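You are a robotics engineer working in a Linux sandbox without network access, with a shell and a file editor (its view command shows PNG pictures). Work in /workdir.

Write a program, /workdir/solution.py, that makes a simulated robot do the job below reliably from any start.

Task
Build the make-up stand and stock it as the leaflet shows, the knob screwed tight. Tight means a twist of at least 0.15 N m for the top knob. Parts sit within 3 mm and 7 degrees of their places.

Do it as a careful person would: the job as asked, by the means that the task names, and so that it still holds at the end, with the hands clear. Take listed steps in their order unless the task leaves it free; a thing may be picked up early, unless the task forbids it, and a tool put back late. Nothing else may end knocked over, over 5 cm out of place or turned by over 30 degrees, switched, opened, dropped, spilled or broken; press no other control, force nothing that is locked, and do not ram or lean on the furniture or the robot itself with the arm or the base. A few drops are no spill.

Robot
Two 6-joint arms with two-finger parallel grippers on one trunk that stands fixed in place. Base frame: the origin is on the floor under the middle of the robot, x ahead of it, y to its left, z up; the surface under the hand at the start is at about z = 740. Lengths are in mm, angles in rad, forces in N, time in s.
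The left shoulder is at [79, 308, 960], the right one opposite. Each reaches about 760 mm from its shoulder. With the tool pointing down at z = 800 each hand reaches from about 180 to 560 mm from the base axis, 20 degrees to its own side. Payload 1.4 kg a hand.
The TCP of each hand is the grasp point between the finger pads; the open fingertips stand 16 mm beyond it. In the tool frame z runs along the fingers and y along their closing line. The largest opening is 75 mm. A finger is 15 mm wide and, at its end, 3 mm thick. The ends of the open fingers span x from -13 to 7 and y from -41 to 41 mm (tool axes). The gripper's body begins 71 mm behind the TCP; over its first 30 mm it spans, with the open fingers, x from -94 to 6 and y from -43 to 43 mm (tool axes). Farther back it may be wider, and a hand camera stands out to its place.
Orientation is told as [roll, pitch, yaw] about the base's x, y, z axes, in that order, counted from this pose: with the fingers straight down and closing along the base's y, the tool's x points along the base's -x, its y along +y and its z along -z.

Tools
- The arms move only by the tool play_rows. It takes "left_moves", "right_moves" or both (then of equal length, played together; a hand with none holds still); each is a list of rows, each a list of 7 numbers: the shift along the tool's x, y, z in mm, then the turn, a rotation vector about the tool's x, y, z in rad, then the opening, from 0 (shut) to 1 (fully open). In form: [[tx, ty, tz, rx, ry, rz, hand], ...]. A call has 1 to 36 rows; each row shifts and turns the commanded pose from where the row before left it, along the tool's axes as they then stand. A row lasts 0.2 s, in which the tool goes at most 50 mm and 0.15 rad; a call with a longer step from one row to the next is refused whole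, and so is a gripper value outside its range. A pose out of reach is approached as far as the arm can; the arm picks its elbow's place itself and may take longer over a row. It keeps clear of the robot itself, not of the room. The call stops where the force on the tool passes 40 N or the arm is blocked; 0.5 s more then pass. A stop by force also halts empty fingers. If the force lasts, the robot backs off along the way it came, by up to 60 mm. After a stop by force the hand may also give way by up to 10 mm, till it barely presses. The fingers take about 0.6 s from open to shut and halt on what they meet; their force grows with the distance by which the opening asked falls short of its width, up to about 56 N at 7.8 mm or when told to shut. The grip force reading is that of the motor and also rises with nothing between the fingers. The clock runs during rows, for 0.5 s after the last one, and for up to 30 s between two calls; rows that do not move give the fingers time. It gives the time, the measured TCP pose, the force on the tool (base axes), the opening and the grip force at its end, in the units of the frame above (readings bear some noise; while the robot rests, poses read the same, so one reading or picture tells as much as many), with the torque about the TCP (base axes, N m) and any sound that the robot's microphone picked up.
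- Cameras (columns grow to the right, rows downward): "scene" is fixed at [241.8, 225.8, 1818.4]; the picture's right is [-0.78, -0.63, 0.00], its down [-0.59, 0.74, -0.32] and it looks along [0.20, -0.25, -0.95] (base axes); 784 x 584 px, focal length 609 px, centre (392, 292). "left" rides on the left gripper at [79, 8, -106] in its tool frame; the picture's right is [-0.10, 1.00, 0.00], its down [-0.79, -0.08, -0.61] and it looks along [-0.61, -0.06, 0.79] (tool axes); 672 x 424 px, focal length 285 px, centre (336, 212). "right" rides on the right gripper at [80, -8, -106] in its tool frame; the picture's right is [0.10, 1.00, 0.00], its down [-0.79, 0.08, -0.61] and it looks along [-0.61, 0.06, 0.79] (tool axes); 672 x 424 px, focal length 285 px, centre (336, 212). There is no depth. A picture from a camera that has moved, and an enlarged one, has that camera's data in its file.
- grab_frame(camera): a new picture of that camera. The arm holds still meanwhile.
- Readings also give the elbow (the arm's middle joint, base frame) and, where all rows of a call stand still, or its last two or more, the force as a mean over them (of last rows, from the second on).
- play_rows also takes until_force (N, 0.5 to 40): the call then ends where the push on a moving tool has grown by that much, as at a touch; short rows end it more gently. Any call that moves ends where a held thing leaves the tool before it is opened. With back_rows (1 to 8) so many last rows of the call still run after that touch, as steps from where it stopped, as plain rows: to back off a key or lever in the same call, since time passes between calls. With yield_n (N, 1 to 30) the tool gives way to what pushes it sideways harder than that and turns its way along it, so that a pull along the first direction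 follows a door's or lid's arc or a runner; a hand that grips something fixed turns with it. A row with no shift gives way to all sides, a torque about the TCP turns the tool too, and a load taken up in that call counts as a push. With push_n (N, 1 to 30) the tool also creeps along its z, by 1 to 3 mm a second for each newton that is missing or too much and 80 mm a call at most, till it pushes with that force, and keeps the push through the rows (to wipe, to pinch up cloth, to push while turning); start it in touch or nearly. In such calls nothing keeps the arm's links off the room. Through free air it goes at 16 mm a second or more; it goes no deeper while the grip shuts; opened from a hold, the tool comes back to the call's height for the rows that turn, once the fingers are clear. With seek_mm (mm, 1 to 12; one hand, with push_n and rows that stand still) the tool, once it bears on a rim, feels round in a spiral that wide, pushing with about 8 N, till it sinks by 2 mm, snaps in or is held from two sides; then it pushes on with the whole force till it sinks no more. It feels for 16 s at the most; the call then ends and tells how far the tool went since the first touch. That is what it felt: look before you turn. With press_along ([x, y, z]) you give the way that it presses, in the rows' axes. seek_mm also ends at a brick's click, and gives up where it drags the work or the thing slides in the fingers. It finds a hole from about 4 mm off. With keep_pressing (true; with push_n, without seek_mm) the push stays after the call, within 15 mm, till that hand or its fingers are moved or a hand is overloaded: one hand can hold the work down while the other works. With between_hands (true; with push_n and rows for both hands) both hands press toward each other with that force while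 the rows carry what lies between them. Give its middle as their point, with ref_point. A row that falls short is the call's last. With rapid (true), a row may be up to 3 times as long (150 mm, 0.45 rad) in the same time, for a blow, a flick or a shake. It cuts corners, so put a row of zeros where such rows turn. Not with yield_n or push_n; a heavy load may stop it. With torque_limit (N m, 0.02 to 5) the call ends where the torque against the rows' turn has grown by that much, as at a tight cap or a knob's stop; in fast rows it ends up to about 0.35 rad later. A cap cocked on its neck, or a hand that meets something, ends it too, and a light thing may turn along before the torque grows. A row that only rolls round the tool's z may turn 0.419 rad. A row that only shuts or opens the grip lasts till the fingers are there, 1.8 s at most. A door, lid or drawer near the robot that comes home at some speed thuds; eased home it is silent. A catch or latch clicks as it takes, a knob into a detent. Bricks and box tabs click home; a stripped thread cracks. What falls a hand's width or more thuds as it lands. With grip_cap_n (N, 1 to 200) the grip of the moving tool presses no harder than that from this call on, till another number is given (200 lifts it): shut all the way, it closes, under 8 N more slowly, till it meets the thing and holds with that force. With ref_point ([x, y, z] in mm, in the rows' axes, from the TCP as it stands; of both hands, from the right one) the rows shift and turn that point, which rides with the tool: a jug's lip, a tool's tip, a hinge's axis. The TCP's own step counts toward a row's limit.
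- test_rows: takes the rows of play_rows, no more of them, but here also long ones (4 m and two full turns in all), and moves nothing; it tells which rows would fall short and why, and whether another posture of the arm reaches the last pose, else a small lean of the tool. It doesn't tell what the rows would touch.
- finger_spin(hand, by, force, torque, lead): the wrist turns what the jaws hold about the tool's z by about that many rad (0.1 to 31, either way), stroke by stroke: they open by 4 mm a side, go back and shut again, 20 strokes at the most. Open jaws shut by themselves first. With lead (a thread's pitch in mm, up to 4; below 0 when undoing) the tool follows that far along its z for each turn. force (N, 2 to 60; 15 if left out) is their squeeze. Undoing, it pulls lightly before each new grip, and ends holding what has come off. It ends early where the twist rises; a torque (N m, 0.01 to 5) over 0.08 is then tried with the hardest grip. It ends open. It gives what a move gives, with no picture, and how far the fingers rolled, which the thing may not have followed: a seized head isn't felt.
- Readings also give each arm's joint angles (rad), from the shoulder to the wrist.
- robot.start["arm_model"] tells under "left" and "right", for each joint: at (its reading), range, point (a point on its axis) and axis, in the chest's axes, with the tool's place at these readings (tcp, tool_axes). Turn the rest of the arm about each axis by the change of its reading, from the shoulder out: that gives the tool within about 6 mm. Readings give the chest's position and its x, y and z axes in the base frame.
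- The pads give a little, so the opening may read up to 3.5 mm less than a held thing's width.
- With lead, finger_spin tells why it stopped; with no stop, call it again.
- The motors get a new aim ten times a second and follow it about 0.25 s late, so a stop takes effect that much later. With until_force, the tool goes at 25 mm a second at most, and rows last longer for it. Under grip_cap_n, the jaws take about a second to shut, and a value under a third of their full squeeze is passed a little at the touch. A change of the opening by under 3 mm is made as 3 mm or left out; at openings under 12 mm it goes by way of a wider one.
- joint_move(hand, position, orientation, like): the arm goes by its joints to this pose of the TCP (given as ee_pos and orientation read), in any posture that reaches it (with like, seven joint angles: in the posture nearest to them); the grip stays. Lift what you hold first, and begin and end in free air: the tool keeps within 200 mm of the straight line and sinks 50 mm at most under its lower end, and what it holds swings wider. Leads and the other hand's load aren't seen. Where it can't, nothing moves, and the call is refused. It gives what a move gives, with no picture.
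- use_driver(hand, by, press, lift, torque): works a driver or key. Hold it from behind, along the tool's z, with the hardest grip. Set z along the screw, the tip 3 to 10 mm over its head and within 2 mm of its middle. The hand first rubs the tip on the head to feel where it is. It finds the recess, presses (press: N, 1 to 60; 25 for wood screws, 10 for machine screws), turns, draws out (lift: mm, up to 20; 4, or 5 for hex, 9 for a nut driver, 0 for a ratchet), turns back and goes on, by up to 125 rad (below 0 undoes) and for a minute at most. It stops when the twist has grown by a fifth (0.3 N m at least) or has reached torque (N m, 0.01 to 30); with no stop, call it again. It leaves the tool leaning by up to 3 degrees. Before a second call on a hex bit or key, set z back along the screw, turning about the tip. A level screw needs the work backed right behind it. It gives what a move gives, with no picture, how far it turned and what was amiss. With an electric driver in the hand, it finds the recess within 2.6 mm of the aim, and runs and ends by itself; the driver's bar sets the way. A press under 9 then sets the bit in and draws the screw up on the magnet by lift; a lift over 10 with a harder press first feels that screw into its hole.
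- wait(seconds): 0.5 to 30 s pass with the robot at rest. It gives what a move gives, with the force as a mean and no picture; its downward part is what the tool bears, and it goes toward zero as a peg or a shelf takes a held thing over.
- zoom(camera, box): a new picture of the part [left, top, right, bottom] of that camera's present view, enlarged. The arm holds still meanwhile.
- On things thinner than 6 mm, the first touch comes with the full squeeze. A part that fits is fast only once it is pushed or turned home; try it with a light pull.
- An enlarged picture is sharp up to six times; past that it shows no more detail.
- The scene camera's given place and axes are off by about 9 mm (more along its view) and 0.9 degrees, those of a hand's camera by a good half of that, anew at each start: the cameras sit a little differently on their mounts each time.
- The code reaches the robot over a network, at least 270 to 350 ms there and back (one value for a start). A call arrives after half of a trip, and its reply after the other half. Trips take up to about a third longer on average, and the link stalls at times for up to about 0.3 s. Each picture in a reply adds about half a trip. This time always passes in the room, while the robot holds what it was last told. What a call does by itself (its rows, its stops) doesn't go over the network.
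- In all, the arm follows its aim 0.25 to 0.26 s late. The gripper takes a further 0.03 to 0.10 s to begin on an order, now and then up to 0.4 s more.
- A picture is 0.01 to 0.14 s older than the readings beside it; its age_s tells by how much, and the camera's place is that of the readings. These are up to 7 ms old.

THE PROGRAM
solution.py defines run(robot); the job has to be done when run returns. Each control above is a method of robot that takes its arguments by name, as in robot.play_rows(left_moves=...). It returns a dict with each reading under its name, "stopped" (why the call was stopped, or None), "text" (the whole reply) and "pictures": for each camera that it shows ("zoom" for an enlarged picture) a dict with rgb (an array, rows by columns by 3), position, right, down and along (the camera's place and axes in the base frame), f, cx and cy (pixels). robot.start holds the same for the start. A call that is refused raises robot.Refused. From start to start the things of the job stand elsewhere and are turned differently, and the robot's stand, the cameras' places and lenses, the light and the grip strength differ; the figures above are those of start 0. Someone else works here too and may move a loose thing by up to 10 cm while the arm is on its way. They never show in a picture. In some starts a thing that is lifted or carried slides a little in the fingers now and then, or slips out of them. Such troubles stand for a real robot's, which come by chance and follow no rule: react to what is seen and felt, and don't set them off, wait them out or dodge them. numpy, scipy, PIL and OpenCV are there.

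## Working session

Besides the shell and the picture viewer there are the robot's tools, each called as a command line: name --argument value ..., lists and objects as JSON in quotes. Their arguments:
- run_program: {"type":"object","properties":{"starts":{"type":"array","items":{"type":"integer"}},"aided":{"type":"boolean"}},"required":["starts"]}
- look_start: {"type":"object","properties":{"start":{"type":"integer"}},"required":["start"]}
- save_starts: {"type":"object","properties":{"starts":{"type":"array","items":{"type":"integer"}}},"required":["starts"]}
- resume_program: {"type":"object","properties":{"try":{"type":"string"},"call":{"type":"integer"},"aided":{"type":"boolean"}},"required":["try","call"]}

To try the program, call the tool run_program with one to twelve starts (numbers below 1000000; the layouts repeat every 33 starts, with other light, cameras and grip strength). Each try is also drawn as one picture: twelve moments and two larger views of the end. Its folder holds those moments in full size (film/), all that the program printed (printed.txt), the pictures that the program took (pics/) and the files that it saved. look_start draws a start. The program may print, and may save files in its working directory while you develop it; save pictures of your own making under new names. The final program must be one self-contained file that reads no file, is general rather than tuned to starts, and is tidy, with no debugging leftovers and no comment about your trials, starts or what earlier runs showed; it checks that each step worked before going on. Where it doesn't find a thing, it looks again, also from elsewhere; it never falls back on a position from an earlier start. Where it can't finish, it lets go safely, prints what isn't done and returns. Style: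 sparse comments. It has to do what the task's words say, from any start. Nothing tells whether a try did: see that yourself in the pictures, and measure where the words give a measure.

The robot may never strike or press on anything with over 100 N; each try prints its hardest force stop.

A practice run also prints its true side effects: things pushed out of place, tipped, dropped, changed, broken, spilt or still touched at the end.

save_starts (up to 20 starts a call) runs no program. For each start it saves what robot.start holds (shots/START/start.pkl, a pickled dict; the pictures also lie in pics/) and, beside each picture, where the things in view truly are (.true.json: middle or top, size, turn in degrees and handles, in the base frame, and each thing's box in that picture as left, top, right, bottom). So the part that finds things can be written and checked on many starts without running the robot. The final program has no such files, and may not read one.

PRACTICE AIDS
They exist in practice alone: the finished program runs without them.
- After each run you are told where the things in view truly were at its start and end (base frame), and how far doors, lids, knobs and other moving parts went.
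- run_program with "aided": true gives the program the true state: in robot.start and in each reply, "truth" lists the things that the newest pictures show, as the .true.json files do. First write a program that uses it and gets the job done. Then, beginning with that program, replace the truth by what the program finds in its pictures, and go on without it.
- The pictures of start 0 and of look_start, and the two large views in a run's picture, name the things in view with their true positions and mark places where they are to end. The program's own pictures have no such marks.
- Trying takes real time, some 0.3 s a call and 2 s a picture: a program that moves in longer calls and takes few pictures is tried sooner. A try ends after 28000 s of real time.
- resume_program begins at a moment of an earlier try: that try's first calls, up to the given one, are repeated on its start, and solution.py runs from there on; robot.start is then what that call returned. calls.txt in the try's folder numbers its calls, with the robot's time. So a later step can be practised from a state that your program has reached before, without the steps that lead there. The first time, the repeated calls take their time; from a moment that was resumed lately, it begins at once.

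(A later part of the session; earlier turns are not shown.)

```bash
cd /workdir; wc -l src/*.py; ls runs | tail -30
```

```text
    97 src/arm.py
    36 src/dev.py
    13 src/draw.py
   649 src/job.py
   145 src/kin.py
   439 src/plan.py
    81 src/rig.py
   195 src/shapes.py
   419 src/vis.py
   469 src/world.py
    35 src/x1.py
  2578 total
017_start6
018_start8
019_start8
020_start8
021_start8
022_start4
022_start6
023_start1
023_start12
024_start14
024_start19
025_start14
026_start14
027_start14
028_start14
029_start14
030_start14
031_start14
032_start15
032_start16
032_start18
032_start47
033_start10
033_start11
033_start17
033_start2
033_start3
033_start5
033_start7
033_start9
```

```bash
cd /workdir; sed -n 1,520p src/job.py
```

```text
from arm import *

ORDER = ["large tier", "panel", "jar", "small tier", "knob", "varnish", "lipstick"]
TOLERANCE = {"jar": 1.5, "varnish": 1.4, "lipstick": 1.0, "knob": 1.1, "panel": 1.3}
NUDGED = np.array([0.6, 0.6, 0, 0, 0, 0.006])
SLIP = np.array([0.8, 0.2, 0.8, 0.008, 0.03, 0.008])
KNOB_GAP = 52


class DeadEnd(Trouble):
    pass


class Fitting:
    """Brings a held thing down into a seat, and watches both with the hand's camera."""

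    def __init__(self, job, arm, thing, seat, rest):
        self.job, self.world, self.arm, self.thing, self.seat, self.rest = job, job.world, arm, thing, seat, rest
        self.bias = TIPPED if seat.tipped else pose()

    def aim(self, height, x=0.0, y=0.0, turn=0.0):
        return self.seat.pose() @ pose(rz(turn), (x, y, height)) @ self.bias @ self.rest @ inv(self.thing.T)

    def miss(self):
        return offset(self.seat.pose(), self.thing.pose() @ inv(self.bias @ self.rest))

    def height(self):
        return self.miss()[2]

    def off_line(self):
        """Sideways miss, tilt and, where it matters, the turn, in mm."""
        x, shape = self.miss(), self.thing.shape
        return max(norm(x[:2]), abs(x[5]) * 35 if shape.period else 0, norm(x[3:5]) * 25)

    def look(self, whole=False):
        thing, parent = self.thing, self.seat.parent
        if not self.job.holds(self.arm):
            raise Trouble("it slipped out")
        around = np.vstack([apply(thing.pose(), thing.shape.skin * 1.15), apply(self.seat.pose(), CUBE * (40, 40, 12))])
        view = self.world.picture(self.arm.name, None if whole else around)
        near = [t for t in self.world.things if parent and t.rides(parent.root()) and t.shape.bounds[0] > 60]
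        seen = self.world.look(view, None if whole else [thing] + near)
        self.job.say("look", thing in seen, any(t in seen for t in near), self.miss()[:3], np.degrees(self.miss()[3:]))
        return any(t in seen for t in near)

    def look_again(self):
        """After a touch both may have moved a little."""
        self.thing.loosen(SLIP, inv(self.thing.T))
        if self.seat.parent:
            self.seat.parent.root().loosen(NUDGED)
        self.look()

    def line_up(self, top):
        """The joints stick, so each correction is made by coming down anew."""
        for k, more in enumerate((0, 0, 0, 0.1, 0.2, 0.4, 0.7, 1.2)):
            tolerance = more + (TOLERANCE.get(self.thing.kind, 0.8) if self.seat.parent else 4)
            self.arm.trim(1.0 if k < 2 else 0.55)
            self.arm.slide(self.aim(top + 14), self.aim(top + 5), pace=5, still=2)
            if self.off_line() < tolerance + 0.7 or k == 1:
                self.look()
                if self.off_line() < tolerance and self.height() > top + 1:
                    return

    def sink(self, height, lag, free):
        """Goes down till the thing is below a height; False if it is held up."""
        for extra in (3, 6.5):
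            self.arm.slide(self.aim(height - lag - extra), pace=3, still=1)
            self.look_again()
            if self.height() < height:
                return True
            if self.arm.push > free + 4:
                break
        return False

    def stir(self, height):
        """Feels about for the opening in widening circles."""
        a = np.linspace(0, 5 * np.pi, 26)
        turn = 3 * DEG * np.sin(1.7 * a) * bool(self.thing.shape.period)
        self.arm.slide(*(self.aim(height, r * np.cos(b), r * np.sin(b), t) for r, b, t in zip(1.5 + a / 5, a, turn)),
                       self.aim(height), pace=14)

    def tap(self, top, lag):
        """Feels for a panel's slot, lifting a little between the tries."""
        shift = np.zeros(2)
        for across in (0, 1, -1, 0):
            height, before = min(self.height(), top) - lag, shift
            shift = shift + (0, across) - (0.6, 0.8) * self.miss()[:2]
            self.arm.slide(self.aim(height + 2.5, *before), self.aim(height + 2.5, *shift), self.aim(height - 4.5, *shift), pace=2.5, still=1)
            self.job.say("feel", shift, self.miss()[:3])
            if self.height() < top - 4:
                return

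    def wedge(self, lag):
        """A tipped panel has its outer corner in. Pushed against the rim, its inner one clears the hub."""
        shift = np.zeros(2)
        for across in (0, 0, 0.7, -1.4):
            if self.height() < 6.5:
                break
            shift += np.clip(3.5 - self.miss()[0], 0, 4), across - 0.5 * self.miss()[1]
            self.arm.slide(self.aim(self.height() - lag - 1, *shift), self.aim(2 - lag, *shift), pace=2.5, still=1)
            self.look_again()
            self.job.say("wedge", shift)
            if self.height() > self.seat.mouth - 3:
                break
        return self.height() < 6.5

    def enter(self, top):
        for attempt in range(5):
            self.line_up(top)
            lag, free, past = np.clip(self.height() - top - 5, -3, 3), self.arm.push, max(top - 5, 2)
            inside = self.sink(past, lag, free)
            if not inside and (attempt or self.thing.shape.period):
                self.job.say("blocked")
                if self.thing.kind == "panel":
                    self.tap(top, lag)
                else:
                    self.stir(top - 4 - lag)
                self.look_again()
                inside = self.height() < past + 2.5 and self.sink(past, lag, free)
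            if inside and (not self.seat.tipped or self.wedge(lag)):
                return
            self.job.say("again")
            self.arm.slide(self.aim(top + 14), self.aim(top + 7), pace=5, still=1)
        raise Trouble("it does not go in")

    def thread(self):
        """Sets the knob on its stud and turns it till the thread has it."""
        for attempt in range(4):
            self.line_up(self.seat.mouth)
            low = 6 - np.clip(self.height() - self.seat.mouth - 5, -3, 3)
            self.arm.slide(self.aim(low + 1), pace=3, still=1)
            if attempt:
                self.stir(low + 1)
            self.arm.slide(*(self.aim(low, turn=a) for a in FIRST_TURN), pace=14, still=1)
            self.look_again()
            if self.height() < 9.7:
                return
            self.job.say("blocked")
            self.arm.slide(*(self.aim(low + 3, turn=a) for a in FIRST_TURN[::-1]), self.aim(low + 3), pace=14)
            self.arm.slide(self.aim(self.seat.mouth + 14), self.aim(self.seat.mouth + 7), pace=5, still=1)
        raise Trouble("it does not go on")

    def lower(self):
        """A tier held by its rim jams when it tips toward the hand, so it is tipped slightly away."""
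        free, step, jams = self.arm.push, 10, 0
        reach = (self.rest @ inv(self.thing.T))[:3, 3] * (1, 1, 0)
        self.bias = pose(expm(np.cross(reach, UP) / 86 * 0.8 * DEG * (norm(reach) > 60)))
        while self.height() > 13:
            height = max(self.height() - step, 7)
            self.arm.slide(self.aim(height), pace=3)
            step = 16
            if self.height() > 50 or self.arm.push > free + 3:
                self.look_again()
            if self.height() > min(height + 6, height + step - 2) or self.arm.push > free + 6:
                step, jams = 8, jams + 1
                self.job.say("jam")
                if jams > 5:
                    raise Trouble("it sticks")
                for _ in range(2):
                    self.arm.slide(self.aim(self.height() + 3), pace=3, still=1)
                    self.look_again()
        self.bias = pose()
        for height in (-1.5, -4):
            if self.height() > 1 and self.arm.push < free + 5:
                self.arm.slide(self.aim(height), pace=3, still=1)
        if self.height() > 3:
            self.look_again()
        if self.height() > 6:
            raise Trouble("it does not go down")


class Screwing:
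    """Turns the knob in strokes. It is tight when it drags the whole stand round, which takes about 0.3 N m."""

    def __init__(self, job):
        self.job, self.world = job, job.world
        self.knob, self.tier, self.base = (job.world.one(kind) for kind in ("knob", "small tier", "base"))
        choices = [(job.plan.sweep(self.knob, name, grasp), name, grasp) for name in SIDE for grasp in GRASPS["knob"]]
        self.angles, name, self.grasp = max(choices, key=lambda c: min(len(c[0]), 37) + 4 * c[2].merit - 99 * (len(c[0]) < 8))
        if len(self.angles) < 8:
            raise Trouble("no hand can turn the knob")
        self.arm, self.pace = job.arms[name], 42 + 6 * max(self.grasp.merit, -3)

    def height(self):
        return self.knob.within(self.base)[0][2, 3] - 120

    def aim(self, angle, down=0.0):
        return pose(rz(angle), apply(self.base.pose(), (120 + self.height() - down) * UP)) @ self.grasp.T

    def look(self, turn):
        """Gives the angle by which the stand has gone round clockwise."""
        before = heading(self.base.pose())
        self.base.loosen((1.5, 1.5, 0, 0, 0, turn))
        self.knob.loosen((0.1, 0.1, 0.6, 0, 0, 0))
        self.world.look(self.world.picture(self.arm.name, apply(self.tier.pose(), CUBE * (70, 70, 30) + 30 * UP)), [self.tier, self.knob])
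        self.job.say("knob h %.2f" % self.height(), self.base.pose()[:2, 3], "%.1f" % np.degrees(heading(self.base.pose())), "twist", self.arm.twist)
        return wrap(before - heading(self.base.pose()), QUARTER)

    def stroke(self):
        """Near the end it goes in short parts. True if the stand came along."""
        arm, angles, dragged = self.arm, self.angles, 0.0
        arm.trim(0.4)
        arm.slide(self.aim(angles[0]), still=1)
        arm.grip(0)
        if not 24 < arm.hand.gap < 32:
            raise Trouble("the grip on the knob is amiss")
        if self.height() > 2.6:
            arm.slide(*(self.aim(a, 1) for a in angles[::2]), pace=self.pace)
            return False
        for part in np.array_split(angles, len(angles) // 5):
            arm.slide(*(self.aim(a, 1.5) for a in part), pace=self.pace)
            if arm.twist > 0.17 or dragged > 4 * DEG:
                dragged += self.look(0.2)
            if dragged > 14 * DEG or arm.twist > 0.65 and self.height() < 1.6:
                return True
        return False

    def run(self):
        arm, job, heights = self.arm, self.job, []
        job.go(arm, backed(self.aim(self.angles[0]), SHORT_BACK), KNOB_GAP)
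        self.world.look(self.world.picture(arm.name))
        arm.trim()
        arm.slide(self.aim(self.angles[0]), pace=8, still=2)
        self.look(0.01)
        while len(heights) < 16 or self.height() < heights[-16] - 0.8:
            job.mark()
            heights.append(self.height())
            if self.knob.missed > 1:
                self.world.lose(self.knob)
                raise Trouble("the knob is gone")
            tight = self.stroke()
            arm.grip(KNOB_GAP)
            if not tight:
                arm.slide(*(self.aim(a) for a in self.angles[::-2]), pace=self.pace + 5, still=2)
                tight = abs(self.look(0.25)) > 20 * DEG
            if tight:
                arm.withdraw(backed(arm.pose(), SHORT_BACK), 9)
                arm.synced = False
                self.look(0.05)
                if self.height() < 3:
                    return
                break
        raise Trouble("the knob does not go down")


class Job:
    def __init__(self, robot):
        self.world = World(robot)
        self.plan = Planner(self.world)
        self.arms = {name: Arm(self.world, name) for name in SIDE}
        self.rests = {name: self.resting_places(name) for name in SIDE}
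        self.busy, self.seats, self.examined, self.tight = set(SIDE), {}, [], False

    def say(self, *words):
        pass

    def mark(self):
        pass

    def resting_places(self, name):
        """Poses beside the table, first those that hide least of it from the fixed camera."""
        eye, s = self.world.eyes["scene"].pose()[:3, 3], SIDE[name]
        rays = np.mgrid[300:760:50, -500:501:50, 770:771].reshape(3, -1).T - eye
        rays /= norm(rays)[:, None]

        def hidden(T):
            pts, radii = link_balls(forward(name, solve(name, T)[0]))
            along = rays @ (pts - eye).T
            return (((pts - eye) ** 2).sum(1) - along ** 2 < (radii + 10) ** 2).any(1).sum()

        return sorted((pose(tool_axes(s * a, 0), shoulder(name) + rz(s * a) @ (r, 0, 30))
                       for r in (230, 280) for a in np.array([45, 65, 85, 105]) * DEG if r * np.sin(a) < 265), key=hidden)

    def held(self, arm):
        return [t for t in self.world.things if t.rides(arm.hand.tool)]

    def holds(self, arm):
        return bool(self.held(arm)) and arm.hand.gap > max(arm.grasp.width - 12, 1.5)

    def load(self, arm):
        return np.vstack([np.zeros((0, 3))] + [apply(t.within(arm.hand.tool)[0], t.shape.skin) for t in self.held(arm)])

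    def go(self, arm, T, gap=None, short=False):
        """Takes the hand through free air to T, with the other one out of the way."""
        for name in self.busy - {arm.name}:
            self.park(self.arms[name])
        self.busy.add(arm.name)
        self.fly(arm, T, gap, short)

    def fly(self, arm, T, gap=None, short=False):
        """With short, it stops before the way gets narrow."""
        arm.sync()
        held, load = self.held(arm), self.load(arm)
        widest = round(max(arm.hand.gap, gap or 0))
        goal, margin = solve(arm.name, T)
        way = self.plan.route(arm.name, solve(arm.name, arm.pose())[0], goal, widest, held, load) if margin > -0.06 else None
        if way is None:
            raise Trouble("no free way")
        clear = self.plan.room(arm.name, way, widest, held, load)
        end = max(np.flatnonzero(clear > 14), default=0) + 1 if short else len(way)
        arm.lead = np.zeros(6)
        arm.gap = arm.gap if gap is None else float(np.clip(gap, 0, 75))
        if end > 1:
            arm.follow(way[:end], clear[:end])

    def park(self, arm):
        if arm.name in self.busy:
            self.fly(arm, self.rests[arm.name][0])
            self.busy.discard(arm.name)

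    def overlook(self, name, point, height, gap=12, side=0.0):
        """Brings the hand's camera this high above a point, to look at it from behind or from a side; False if it can't."""
        arm, out = self.arms[name], rz(side) @ (point - shoulder(name)) * (1, 1, 0)
        for lean in np.array([15, 28, 40, 50]) * DEG:
            T = pose(tool_axes(np.arctan2(out[1], out[0]), lean))
            eye = point + height * (UP - np.tan(lean + 0.38) * out / norm(out))
            T[:3, 3] = eye - (T @ arm.hand.eye.T)[:3, 3]
            q, margin = solve(name, T)
            if margin > 0.1 and self.plan.room(name, q[None], gap)[0] > 35:
                with suppress(Trouble):
                    self.go(arm, T, gap)
                    return True
        return False

    def inspect(self, name, point, height):
        """Looks at a part of the table for whatever is missing."""
        world = self.world
        if not self.overlook(name, np.asarray(point, float), height):
            return False
        view = world.picture(name)
        world.look(view)
        dropped = [t for t in world.things if t.lost and t.kind in STAINS]
        world.discover([(view, (230, -620), (830, 620))], [k for k in COUNTS if k in ("large tier", "small tier") or k not in [t.kind for t in dropped]])
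        for thing, places in [(t, world.clues(view, t, np.r_[t.middle()[:2], TABLE + 15])) for t in dropped if t.lost]:
            for place in places[:2]:
                if thing.lost and all(norm(place - p) > 40 for kind, p in self.examined if kind == thing.kind):
                    self.examined.append((thing.kind, place))
                    self.examine(thing, place)
        return True

    def examine(self, thing, place):
        """Looks closely from several sides to tell how a lost thing lies."""
        world, sights, best = self.world, [], []
        for name in sorted(SIDE, key=lambda name: -SIDE[name] * place[1]):
            for side in (0, 0.8, -0.8):
                if len(sights) < 3 and any(self.overlook(name, place, height, 75, side) for height in (190, 250)):
                    world.look(world.picture(name))
                    view = world.picture(name, place + CUBE * (thing.size() + 12))
                    for spot in world.clues(view, thing, place)[:1]:
                        sights.insert(0, (view, view.eye.pose()))
                        poses = [T for _, T in best[:5]] + world.guesses(view, thing, spot)
                        best = sorted((world.agreement(thing, T, sights) for T in poses), key=lambda b: -b[0])
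                        self.say("examine", *("%.2f/%.0f" % (s, np.degrees(tilt(T))) for s, T in best[:8]))
                    if not best or best[0][0] < 0.2:
                        return
                    place = apply(best[0][1], STAINS[thing.kind][1] * UP)
        if best and best[0][0] > 0.42:
            world.settle(view, thing, inv(view.eye.pose()) @ best[0][1], 0.03)
            self.say("found", thing.kind, thing.middle(), np.degrees(tilt(thing.pose())))
            any(self.claim(thing, seat) for seat in self.free_seats(thing.kind) + self.plan.stops(thing) if seat.parent)

    def claim(self, thing, seat):
        """Notes it if a thing sits in this seat."""
        up = np.clip(offset(seat.pose(), thing.pose())[2], 0, 8) if thing.kind == "knob" else 0
        goals = raised(seat.T, up) @ turns(thing.shape)
        x = offset(seat.parent.pose() @ goals, thing.pose())
        k = norm(x[:, 3:]).argmin()
        if not (norm(x[k, :2]) < (8 if "tier" in thing.kind else 4) and abs(x[k, 2]) < 2.5 and norm(x[k, 3:5]) < 0.1 and abs(x[k, 5]) < 0.15):
            return False
        thing.attach(seat.parent)
        thing.constrain(seat.parent, goals[k], (0.5, 0.5, 0.4 + up / 2, 0.01, 0.01, 0.03 if thing.shape.period else 8))
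        thing.seat = seat if seat in self.seats[thing.kind] else None
        return True

    def glance(self, arm, thing):
        around = apply(thing.pose(), thing.shape.skin * 1.2) + np.resize(CUBE, (100, 3)) * 12
        return self.world.look(self.world.picture(arm.name, around), [thing])

    def scan(self):
        for arm in self.arms.values():
            self.park(arm)
        self.world.scan_table()

    def search(self, everywhere=True):
        """Looks for what is missing with the hands' cameras: where it was last, then all over the table."""
        places, self.examined = [(*t.middle()[:2], TABLE) for t in self.world.things if t.lost], []
        for point in places + [(x, y, TABLE) for y in (380, 100, -100, -380) for x in (420, 600) if everywhere]:
            if set(self.world.missing()) - {"leaflet"}:
                any(self.inspect("left" if point[1] > 0 else "right", point, height) for height in (280, 200))

    def survey(self):
        """Finds the things; each arm then looks at some of them, which tells how it truly stands."""
        world = self.world
        self.scan()
        for name, kind in (("right", "small tier"), ("left", "large tier")):
            for kind, y, height in ((kind, 220 * SIDE[name], 300), ("base", 0, 190)):
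                known = world.all(kind)
                if self.inspect(name, known[0].middle() if known else (520, y, TABLE), height) and kind == "base" and world.all(kind):
                    self.glance(self.arms[name], world.one(kind))
        self.search()
        if not all(world.all(kind) for kind in ("base", "large tier", "small tier", "rack")):
            raise Trouble("parts of the stand are not to be found")
        self.plan.mark_ground()
        self.seats = {kind: seats(world, kind) for kind in ORDER}

    def take(self, move):
        world, arm, thing, grasp = self.world, self.arms[move.hand], move.thing, move.grasp
        hold, gap = inv(thing.pose()) @ move.pick, grasp.width + 2 * grasp.spare

        def aim(back):
            return backed(thing.pose() @ hold, back)

        self.go(arm, aim(BACK), gap)
        seen = world.look(world.picture(arm.name))
        self.say("seen", thing in seen, offset(move.pick, aim(0))[:3])
        if thing.missed and not self.glance(arm, thing) and thing.root() not in seen:
            world.lose(thing.root())
            raise Trouble("it is gone")
        if thing.missed > 2:
            world.lose(thing)
            raise Trouble("it is gone")
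        if norm(offset(move.pick, aim(0)) * (1, 1, 1, 90, 90, 90 if thing.shape.period else 0)) > 15 \
                or self.plan.hand_room(aim(np.array([0, 14, 30.0])), gap, [thing]).min() < 0:
            return False
        arm.trim()
        arm.slide(aim(30), pace=8, still=1)
        self.glance(arm, thing)
        if norm(arm.pose()[:3, 3] - aim(30)[:3, 3]) > 15:
            raise Trouble("it has moved")
        arm.trim()
        arm.slide(aim(0), pace=8, still=1)
        for _ in range(3):
            miss = offset(aim(0), arm.pose())
            self.say("at grasp", miss[:3], np.degrees(miss[3:]))
            if norm(miss * (0.8, 1.3, 0.8, 40, 20, 30 if thing.shape.period else 0)) < 2.4:
                break
            arm.trim(0.8)
            arm.slide(aim(11), aim(0), pace=6, still=2)
        before = offset(hold, inv(thing.pose()) @ arm.pose())
        if norm(before[:3]) > 7:
            raise Trouble("the fingers are held up")
        arm.grip(0)
        self.say("gap", arm.hand.gap, "of", grasp.width)
        if not max(grasp.width - 4, 1.5) < arm.hand.gap < grasp.width + 3:
            arm.grip(gap)
            raise Trouble("the grip is amiss")
        thing.reset(arm.hand.tool, inv(nudge(hold, before * (1, 0, 1, 0, 1, 0))), np.zeros(6))
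        thing.loosen((1.2, 0.5, 1.2, 0.02, 0.025, 0.02), inv(thing.T))
        thing.seat, arm.grasp = None, grasp._replace(T=hold)
        arm.withdraw(raised(arm.pose(), LIFT), 7)
        if thing.kind != "base":
            self.glance(arm, thing)
        return True

    def put(self, arm, thing, seat):
        grasp = arm.grasp._replace(T=inv(thing.T))
        score = self.plan.places(thing, arm.name, grasp, seat)[1]
        if score.max() == -np.inf:
            score = self.plan.places(thing, arm.name, arm.grasp, seat)[1]
        if score.max() == -np.inf:
            raise Trouble("there is no room for the hand")
        fittings = [Fitting(self, arm, thing, seat, seat.rest @ turn) for turn in turns(thing.shape)]
        on_post = [f for f in fittings if "tier" in thing.kind and seat.parent and f.off_line() < 8 and f.height() < seat.mouth]
        fitting = on_post[0] if on_post else fittings[score.argmax()]
        if not on_post:
            self.bring(fitting)
        try:
            self.fit(fitting)
        except Trouble:
            if self.holds(arm):
                arm.lead = np.zeros(6)
                arm.slide(raised(arm.pose(), max(seat.mouth + 2 * HOVER - fitting.height(), HOVER)), pace=4)
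            raise
        self.let_go(arm, thing, seat)
        self.say("put", fitting.miss()[:3], np.degrees(fitting.miss()[3:]))
        self.confirm(arm, thing, seat)

    def confirm(self, arm, thing, seat):
        """Checks that a thing is where it was put; in doubt, from other sides."""
        def there():
            return not thing.missed and (not seat.parent or self.claim(thing, seat))

        for side in (None, 0.8, -0.8, 0.0) if seat.parent else (None,):
            if there():
                return
            if side is None or self.overlook(arm.name, thing.middle(), 200, 75, side):
                thing.loosen((1, 1, 1, 0.01, 0.01, 0.01))
                view = self.world.picture(arm.name, thing.root().middle() + CUBE * (thing.root().size() + 15))
                self.world.look(view, [t for t in self.world.things if t.rides(thing.root())])
                self.say("confirm", offset(seat.pose(), thing.pose())[:3])
        if thing.missed:
            self.world.lose(thing)
        elif not there():
            thing.attach(None)

    def bring(self, fitting):
        arm, thing, height = fitting.arm, fitting.thing, fitting.seat.mouth + HOVER
        if "tier" in thing.kind and fitting.seat.parent:
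            self.peek(arm, fitting)
        self.go(arm, fitting.aim(height), short=True)
        thing.loosen(SLIP, inv(thing.T))
        fitting.look(whole=True)
        if norm(fitting.miss()[:3] - height * UP) > 12:
            self.go(arm, fitting.aim(height))

    def fit(self, fitting):
        kind, seat = fitting.thing.kind, fitting.seat
        if not seat.parent:
            fitting.line_up(0)
        elif kind == "knob":
            return fitting.thread()
        else:
            for top in (seat.mouth, seat.mouth - 15) if "tier" in kind else (seat.mouth,):
                if fitting.height() > top - 12:
                    fitting.enter(top)
        fitting.lower()

    def peek(self, arm, fitting):
        """A tier will hide the stand, so the camera first looks past its rim."""
        tier, base, best = fitting.thing, fitting.seat.parent, []
```

```bash
cd /workdir; sed -n 520,650p src/job.py; cat src/arm.py; cat src/rig.py
```

```text
        tier, base, best = fitting.thing, fitting.seat.parent, []
        hover = fitting.aim(fitting.seat.mouth + HOVER + 15)
        shown = base if tier.kind == "large tier" else self.world.one("large tier")
        for T in pose(None, rz(np.arange(12) * np.pi / 6) @ (115, 0, 0)) @ hover:
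            (q, margin), V = solve(arm.name, T), inv(T @ arm.hand.eye.T)
            if margin > 0.05 and self.plan.room(arm.name, q[None], round(arm.hand.gap), [tier], self.load(arm))[0] > 20:
                edges = seen_edges(self.world.lenses[arm.name], shown.shape, V @ shown.pose(), [(tier.shape, V @ T @ tier.T, 3)])
                best.append((len(edges) - norm(T[:3, 3] - arm.pose()[:3, 3]) / 5, T))
        if best:
            self.go(arm, max(best, key=lambda b: b[0])[1])
            fitting.look(whole=True)

    def let_go(self, arm, thing, seat):
        thing.attach(seat.parent)
        arm.grip(self.plan.opening(arm.pose(), thing, arm.grasp))
        arm.withdraw(backed(arm.pose(), BACK), 9)
        thing.loosen((1, 1, 1.2, 0.02, 0.02, 0.02))
        if seat.parent:
            thing.root().loosen(2 * NUDGED)
        else:
            self.world.ground(thing)
        self.world.look(self.world.picture(arm.name), [t for t in self.world.things if t.rides(thing.root())])

    def shift_stand(self, arm, base, seat):
        """Carries the stand by its post, just clear of the table."""
        start = raised(base.pose(), TABLE - base.pose()[2, 3])
        steps = glide(pose(rz(heading(start)), start[:3, 3]), seat.T, 8) @ inv(base.T)
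        arm.trim()
        arm.slide(*raised(steps, 12), pace=12, still=1)
        arm.trim()
        arm.slide(raised(steps[-1], -1), pace=4)
        arm.lead = np.zeros(6)
        arm.slide(arm.pose(), pace=5, still=1)
        self.let_go(arm, base, seat)

    def set_down(self, arm):
        """Frees the hand: at a clear place if it can, else right where it is."""
        thing = self.held(arm)[0].root()
        stops = [] if thing.kind == "base" else self.plan.stops(thing) + self.plan.beds(thing) * (thing.kind in RESCUES)
        for stop in sorted(stops, key=lambda s: 20 * tilt(s.rest) - self.plan.places(thing, arm.name, arm.grasp, s)[1].max())[:2]:
            with suppress(Trouble):
                if self.holds(arm):
                    self.put(arm, thing, stop)
        if self.holds(arm):
            free = arm.push
            while apply(thing.pose(), thing.shape.skin)[:, 2].min() > TABLE + 1 and arm.push < free + 6 and self.holds(arm):
                arm.slide(raised(arm.pose(), -4), pace=4, still=1)
            self.let_go(arm, thing, Seat(None, thing.pose(), 0))

    def free_hands(self):
        for arm in (self.arms[name] for name in sorted(self.busy)):
            with suppress(Trouble):
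                if self.holds(arm):
                    self.set_down(arm)
            with suppress(Trouble):
                for thing in self.held(arm)[:1]:
                    self.world.lose(thing.root())
                gap = round(min(arm.hand.gap + 8, 75))
                if self.plan.hand_room(arm.pose()[None], gap, ())[0] < 15:
                    arm.grip(gap)
                    arm.withdraw(backed(arm.pose(), 40), 8)
                self.world.look(self.world.picture(arm.name))

    def recover(self):
        """Gets the hands free and clear after a mishap, and looks what has become of the things."""
        self.free_hands()
        with suppress(Trouble):
            self.search(False)
        with suppress(Trouble):
            self.scan()

    def step(self, kind):
        """Makes one move toward getting the things of a kind into their seats."""
        world = self.world
        world.watch_table()
        if any(t.missed > 1 and t.parent is None for t in world.things):
            self.scan()
        things = [t for t in world.all(kind) if t.seat is None and not t.lost]
        if not things or any(t.lost for t in world.things):
            self.search()
            things = [t for t in world.all(kind) if t.seat is None and not t.lost]
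        move = things and self.plan.next_move(things, self.free_seats(kind))
        if not move:
            raise DeadEnd("it is out of reach" if things else "it is not to be found")
        self.say("MOVE", move.thing.kind, move.thing.pose()[:2, 3], move.hand, "lean %.0f" % np.degrees(np.pi - tilt(move.grasp.T)),
                 "score %.0f" % move.score, "to", move.seat.pose()[:3, 3])
        self.plan.failed.append(move)
        if self.take(move):
            (self.shift_stand if move.thing.kind == "base" else self.put)(self.arms[move.hand], move.thing, move.seat)
        self.plan.failed.pop()

    def free_seats(self, kind):
        return [s for s in self.seats[kind] if all(t.seat is not s for t in self.world.things)]

    def done(self, kind):
        return bool(self.seats) and not self.free_seats(kind) and (self.tight or kind != "knob")

    def fill(self, kind):
        troubles = 0
        for _ in range(14 + 4 * len(self.seats[kind])):
            if self.done(kind):
                return
            self.mark()
            try:
                if self.free_seats(kind):
                    self.step(kind)
                else:
                    Screwing(self).run()
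                    self.tight = True
            except Exception as trouble:
                self.say("TROUBLE", trouble)
                self.recover()
                troubles += 3 if isinstance(trouble, DeadEnd) else 1
                if troubles > 7:
                    raise Trouble(f"{kind}: {trouble}")
        if not self.done(kind):
            raise Trouble(f"{kind}: it does not stay in its seat")

    def build(self):
        if not self.seats:
            self.survey()
        for kind in ORDER:
            self.fill(kind)

    def finish(self):
        for arm in self.arms.values():
            with suppress(Trouble):
                self.park(arm)
        undone = [kind for kind in ORDER if not self.done(kind)]
        print("Not done: " + ", ".join(undone) if undone else "The stand is built and stocked, and its knob is tight.")
from contextlib import suppress

from plan import *

WRIST_FRICTION = 0.7 * DEG


class Trouble(Exception):
    pass


class Arm:
    """Moves one arm by rows; poses given to it are where the fingers are truly to be."""

    def __init__(self, world, name):
        self.world, self.robot, self.name, self.hand = world, world.robot, name, world.hands[name]
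        self.told, self.synced, self.grasp = self.hand.read, False, None
        self.gap, self.lead, self.push, self.twist = 75.0, np.zeros(6), 0.0, 0.0

    def pose(self):
        return self.hand.tool.pose()

    def reading(self, T):
        """What the joints read when the fingers truly stand at T."""
        joints = self.hand.joints
        q = solve(self.name, T @ inv(self.hand.tool.within(joints)[0]))[0]
        return 2 * q - joints.true(q)

    def command(self, T):
        q = np.clip(self.reading(T) + self.lead, LOW + 0.005, HIGH - 0.005)
        q[2] = max(q[2], CRANK + 0.06)
        return forward(self.name, q)[-1]

    def lag(self):
        return solve(self.name, self.told)[0] - self.hand.joints.q

    def trim(self, share=1.0):
        """Makes up from now on for what the joints lag behind their command."""
        if self.push > 13:
            raise Trouble("something is in the way")
        self.lead = self.lead + share * (np.clip(self.lag(), -0.07, 0.07) - self.lead)

    def sync(self):
        """After a stop the commanded pose is known only roughly; this sets it anew."""
        if not self.synced or self.gap and np.abs(self.lag()).max() > 2.2 * DEG:
            T = self.command(self.pose())
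            yaw, pitch, roll = Rot.from_matrix(T[:3, :3] @ DOWN).as_euler("ZYX")
            like = np.insert(self.hand.joints.q, 2, 0).tolist()
            try:
                self.world.note(self.robot.joint_move(hand=self.name, position=T[:3, 3].tolist(), orientation=[roll, pitch, yaw], like=like))
                self.told, self.synced = T, True
            except self.robot.Refused:
                pass

    def play(self, steps):
        for k in range(0, len(steps), 36):
            rows = np.c_[steps[k:k + 36], np.full(len(steps[k:k + 36]), self.gap / 75)]
            try:
                reply = self.robot.play_rows(**{self.name + "_moves": rows.tolist()})
            except self.robot.Refused as refusal:
                raise Trouble(str(refusal))
            self.world.note(reply)
            self.push, self.twist = reply[self.name + "_ft_force"][2], reply[self.name + "_ft_torque"][2]
            for row in rows:
                self.told = nudge(self.told, row[:6])
            halted = reply["stopped"] or "would meet" in reply["text"] and "the robot is in its own way"
            if halted or "out of reach" in reply["text"]:
                self.told, self.synced = self.hand.read, False
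            if halted:
                raise Trouble(halted)

    def slide(self, *targets, pace=10.0, still=0):
        """Goes straight from target to target, by at most pace mm a row."""
        poses = [self.told]
        for T in targets:
            A, B = poses[-1], self.command(T)
            n = int(travel(np.array([A, B]))[0] / pace) + 1
            poses += list(nudge(A, np.outer(np.arange(1, n + 1) / n, offset(A, B))))
        poses = np.array(poses + poses[-1:] * still)
        self.play(offset(poses[:-1], poses[1:]))

    def withdraw(self, T, pace):
        """Goes back the way it came; the wrist sticks most, so it gets a head start."""
        self.lead[3] = WRIST_FRICTION * np.clip((self.reading(T)[3] - self.hand.joints.q[3]) / (2 * DEG), -1, 1)
        self.slide(self.pose(), T, pace=pace)

    def follow(self, way, clear):
        """Goes through postures, slowly where there is little room and toward the end."""
        steps = travel(forward(self.name, way)[-1]) + 1e-6
        left = np.cumsum(steps[::-1])[::-1]
        ticks = np.r_[0, np.cumsum(steps / np.clip(np.minimum(clear[1:] + 6, 14 + left / 3), 10, 42))]
        at = np.linspace(0, ticks[-1], int(ticks[-1]) + 2)[1:]
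        self.slide(*forward(self.name, np.array([np.interp(at, ticks, q) for q in way.T]).T)[-1], pace=47, still=1)

    def grip(self, gap):
        self.gap = float(np.clip(gap, 0, 75))
        self.play(np.zeros((1, 6)))
"""Development only: logging around the job."""
import pickle,os,time,traceback
import job as J
from job import *
from draw import overlay
np.set_printoptions(precision=1,suppress=True,linewidth=200)
NM={'jar':'night cream jar','varnish':'nail varnish bottle','lipstick':'navy lipstick','panel':'divider panel'}
F=[None];ST={'calls':0,'pics':0,'t':0,'truth':[]}
def log(*a):
    if F[0] is None: F[0]=open('log.txt','w')
    print(*a,file=F[0],flush=True)
class Proxy:
    def __init__(s,robot): s.r=robot;s.start=robot.start;s.Refused=robot.Refused
    def __getstate__(s): return {}
    def __getattr__(s,name):
        if name.startswith('__'): raise AttributeError(name)
        def call(**kw):
            ST['calls']+=1
            try: r=getattr(s.r,name)(**kw)
            except s.Refused as e: log('REFUSED',name,str(e)[:300]);raise
            ST['t']=r.get('time_s',ST['t'])
            if r.get('truth'): ST['truth']=r['truth']
            if name in('grab_frame','zoom'):
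                ST['pics']+=1;ST['pic']=list(r['pictures'].values())[0]
            else:
                h=kw.get('hand') or('left' if 'left_moves' in kw else 'right');o={k:np.round(v,2) for k,v in kw.items() if not k.endswith('moves') and name!='joint_move' and k!='hand'}
                log(f"  c{ST['calls']} t{r['time_s']:.0f} {name[:4]} {h[0]} n{len(kw.get(h+'_moves',()))}",np.array(r[h+'_ee_pos']),'F',np.array(r[h+'_ft_force']),'tz',r[h+'_ft_torque'][2],'gap',r[h+'_finger_gap'],r[h+'_finger_force'],o or '',r['stopped'] or '',*[l for l in r['text'].split('\n') if not l.startswith(('left joints allow','right joints allow','time_s','left_','right_','chest','truth','stopped','stops so far'))])
            return r
        return call
class TWorld(World):
    def view(s,camera,pic):
        v=super().view(camera,pic);v.items=[];v.notes=[];v.n=ST['pics'];v.cam=camera
        os.makedirs('snap',exist_ok=True);keep=s.lenses
        s.lenses={k:type('L',(),{})and None for k in keep}
        pickle.dump((s,camera,{k:x for k,x in pic.items()},v.white,v.grey),open(f'snap/{v.n:03d}.pkl','wb'));s.lenses=keep
        return v
    def trace(s,view,thing,*a):
        if isinstance(thing,str):
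            q,tint,score,T=a
            if q>.42 and tint>.3: view.notes.append(f"?{thing[:3]}:{q:.2f}/{tint:.1f}/{score:.2f}")
            return
        shape,T,S,f,screens=a
        if f.count>=15:
            view.items.append((shape,f.T,screens));d=(view.eye.pose()[:3,:3]@(f.T-T)[:3,3])
            view.notes.append(f"{thing.kind[:3]}{'*' if isinstance(thing.parent,Frame) and not isinstance(thing.parent,Thing) else ''}:{f.quality:.2f}/{f.count}/s{surprise(offset(T,f.T),S):.0f}/d{norm(d):.1f}")
    def flush(s,view):
        if view.notes:
            log(f'  p{view.n}',view.cam,f'f{view.f:.0f}',' '.join(view.notes));view.notes=[]
        im=overlay(view,view.items);im[view.mask>0]=im[view.mask>0]//4*3;os.makedirs('ov',exist_ok=True);cv2.imwrite(f'ov/{view.n:03d}.jpg',im)
    def look(s,view,things=None):
        r=super().look(view,things);s.flush(view);return r
    def discover(s,patches,*a):
        super().discover(patches,*a)
        for v,_,_ in patches: s.flush(v)
J.World=TWorld
def truth_of(thing):
    tr=ST['truth'];tr=tr['things'] if isinstance(tr,dict) else tr
    c=[x for x in tr if x['name']==NM.get(thing.kind,thing.kind)]
    return min(c,key=lambda x:norm(np.array(x['centre'])-thing.middle())) if c else None
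class TJob(Job):
    def say(s,*w):
        log('##',f"c{ST['calls']} t{ST['t']:.0f}",*w)
        if w[0]=='TROUBLE' and not isinstance(w[1],Trouble): log('BUG',traceback.format_exc());print('BUG',w[1])
    def mark(s):
        os.makedirs('ck',exist_ok=True);pickle.dump((s,dict(ST,pic=None)),open(f"ck/{ST['calls']}.pkl",'wb'));log('CHECKPOINT',ST['calls'],'real %.0f'%(time.time()-T0[0]))
T0=[time.time()]
def start(robot,body,resume=None):
    T0[0]=time.time();p=Proxy(robot)
    if resume:
        j,st=pickle.load(open('/workdir/runs/%s/ck/%d.pkl'%resume,'rb'));ST.update(st);j.world.robot=p
        for a in j.arms.values(): a.robot=p
        for t in j.world.things: t.shape=SHAPES[t.kind];t.missed=getattr(t,'missed',0)
        for k,v in j.seats.items():
            for s in v: s.tipped=k=='panel';s.rest=np.eye(4)
        j.examined=[]
    else: j=TJob(p)
    try: body(j)
    except Exception: log(traceback.format_exc());print(traceback.format_exc()[-200:])
    for h in j.world.hands.values(): log(h.name,np.degrees(h.joints.x[:9]),h.tool.parent.T[:3,3])
    pickle.dump([(t.kind,t.pose()) for t in j.world.things],open('lay.pkl','wb'))
    print('missing',j.world.missing(),'seated',sum(t.seat is not None for t in j.world.things),'real %.0f'%(time.time()-T0[0]),ST['calls'],ST['pics'])
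```

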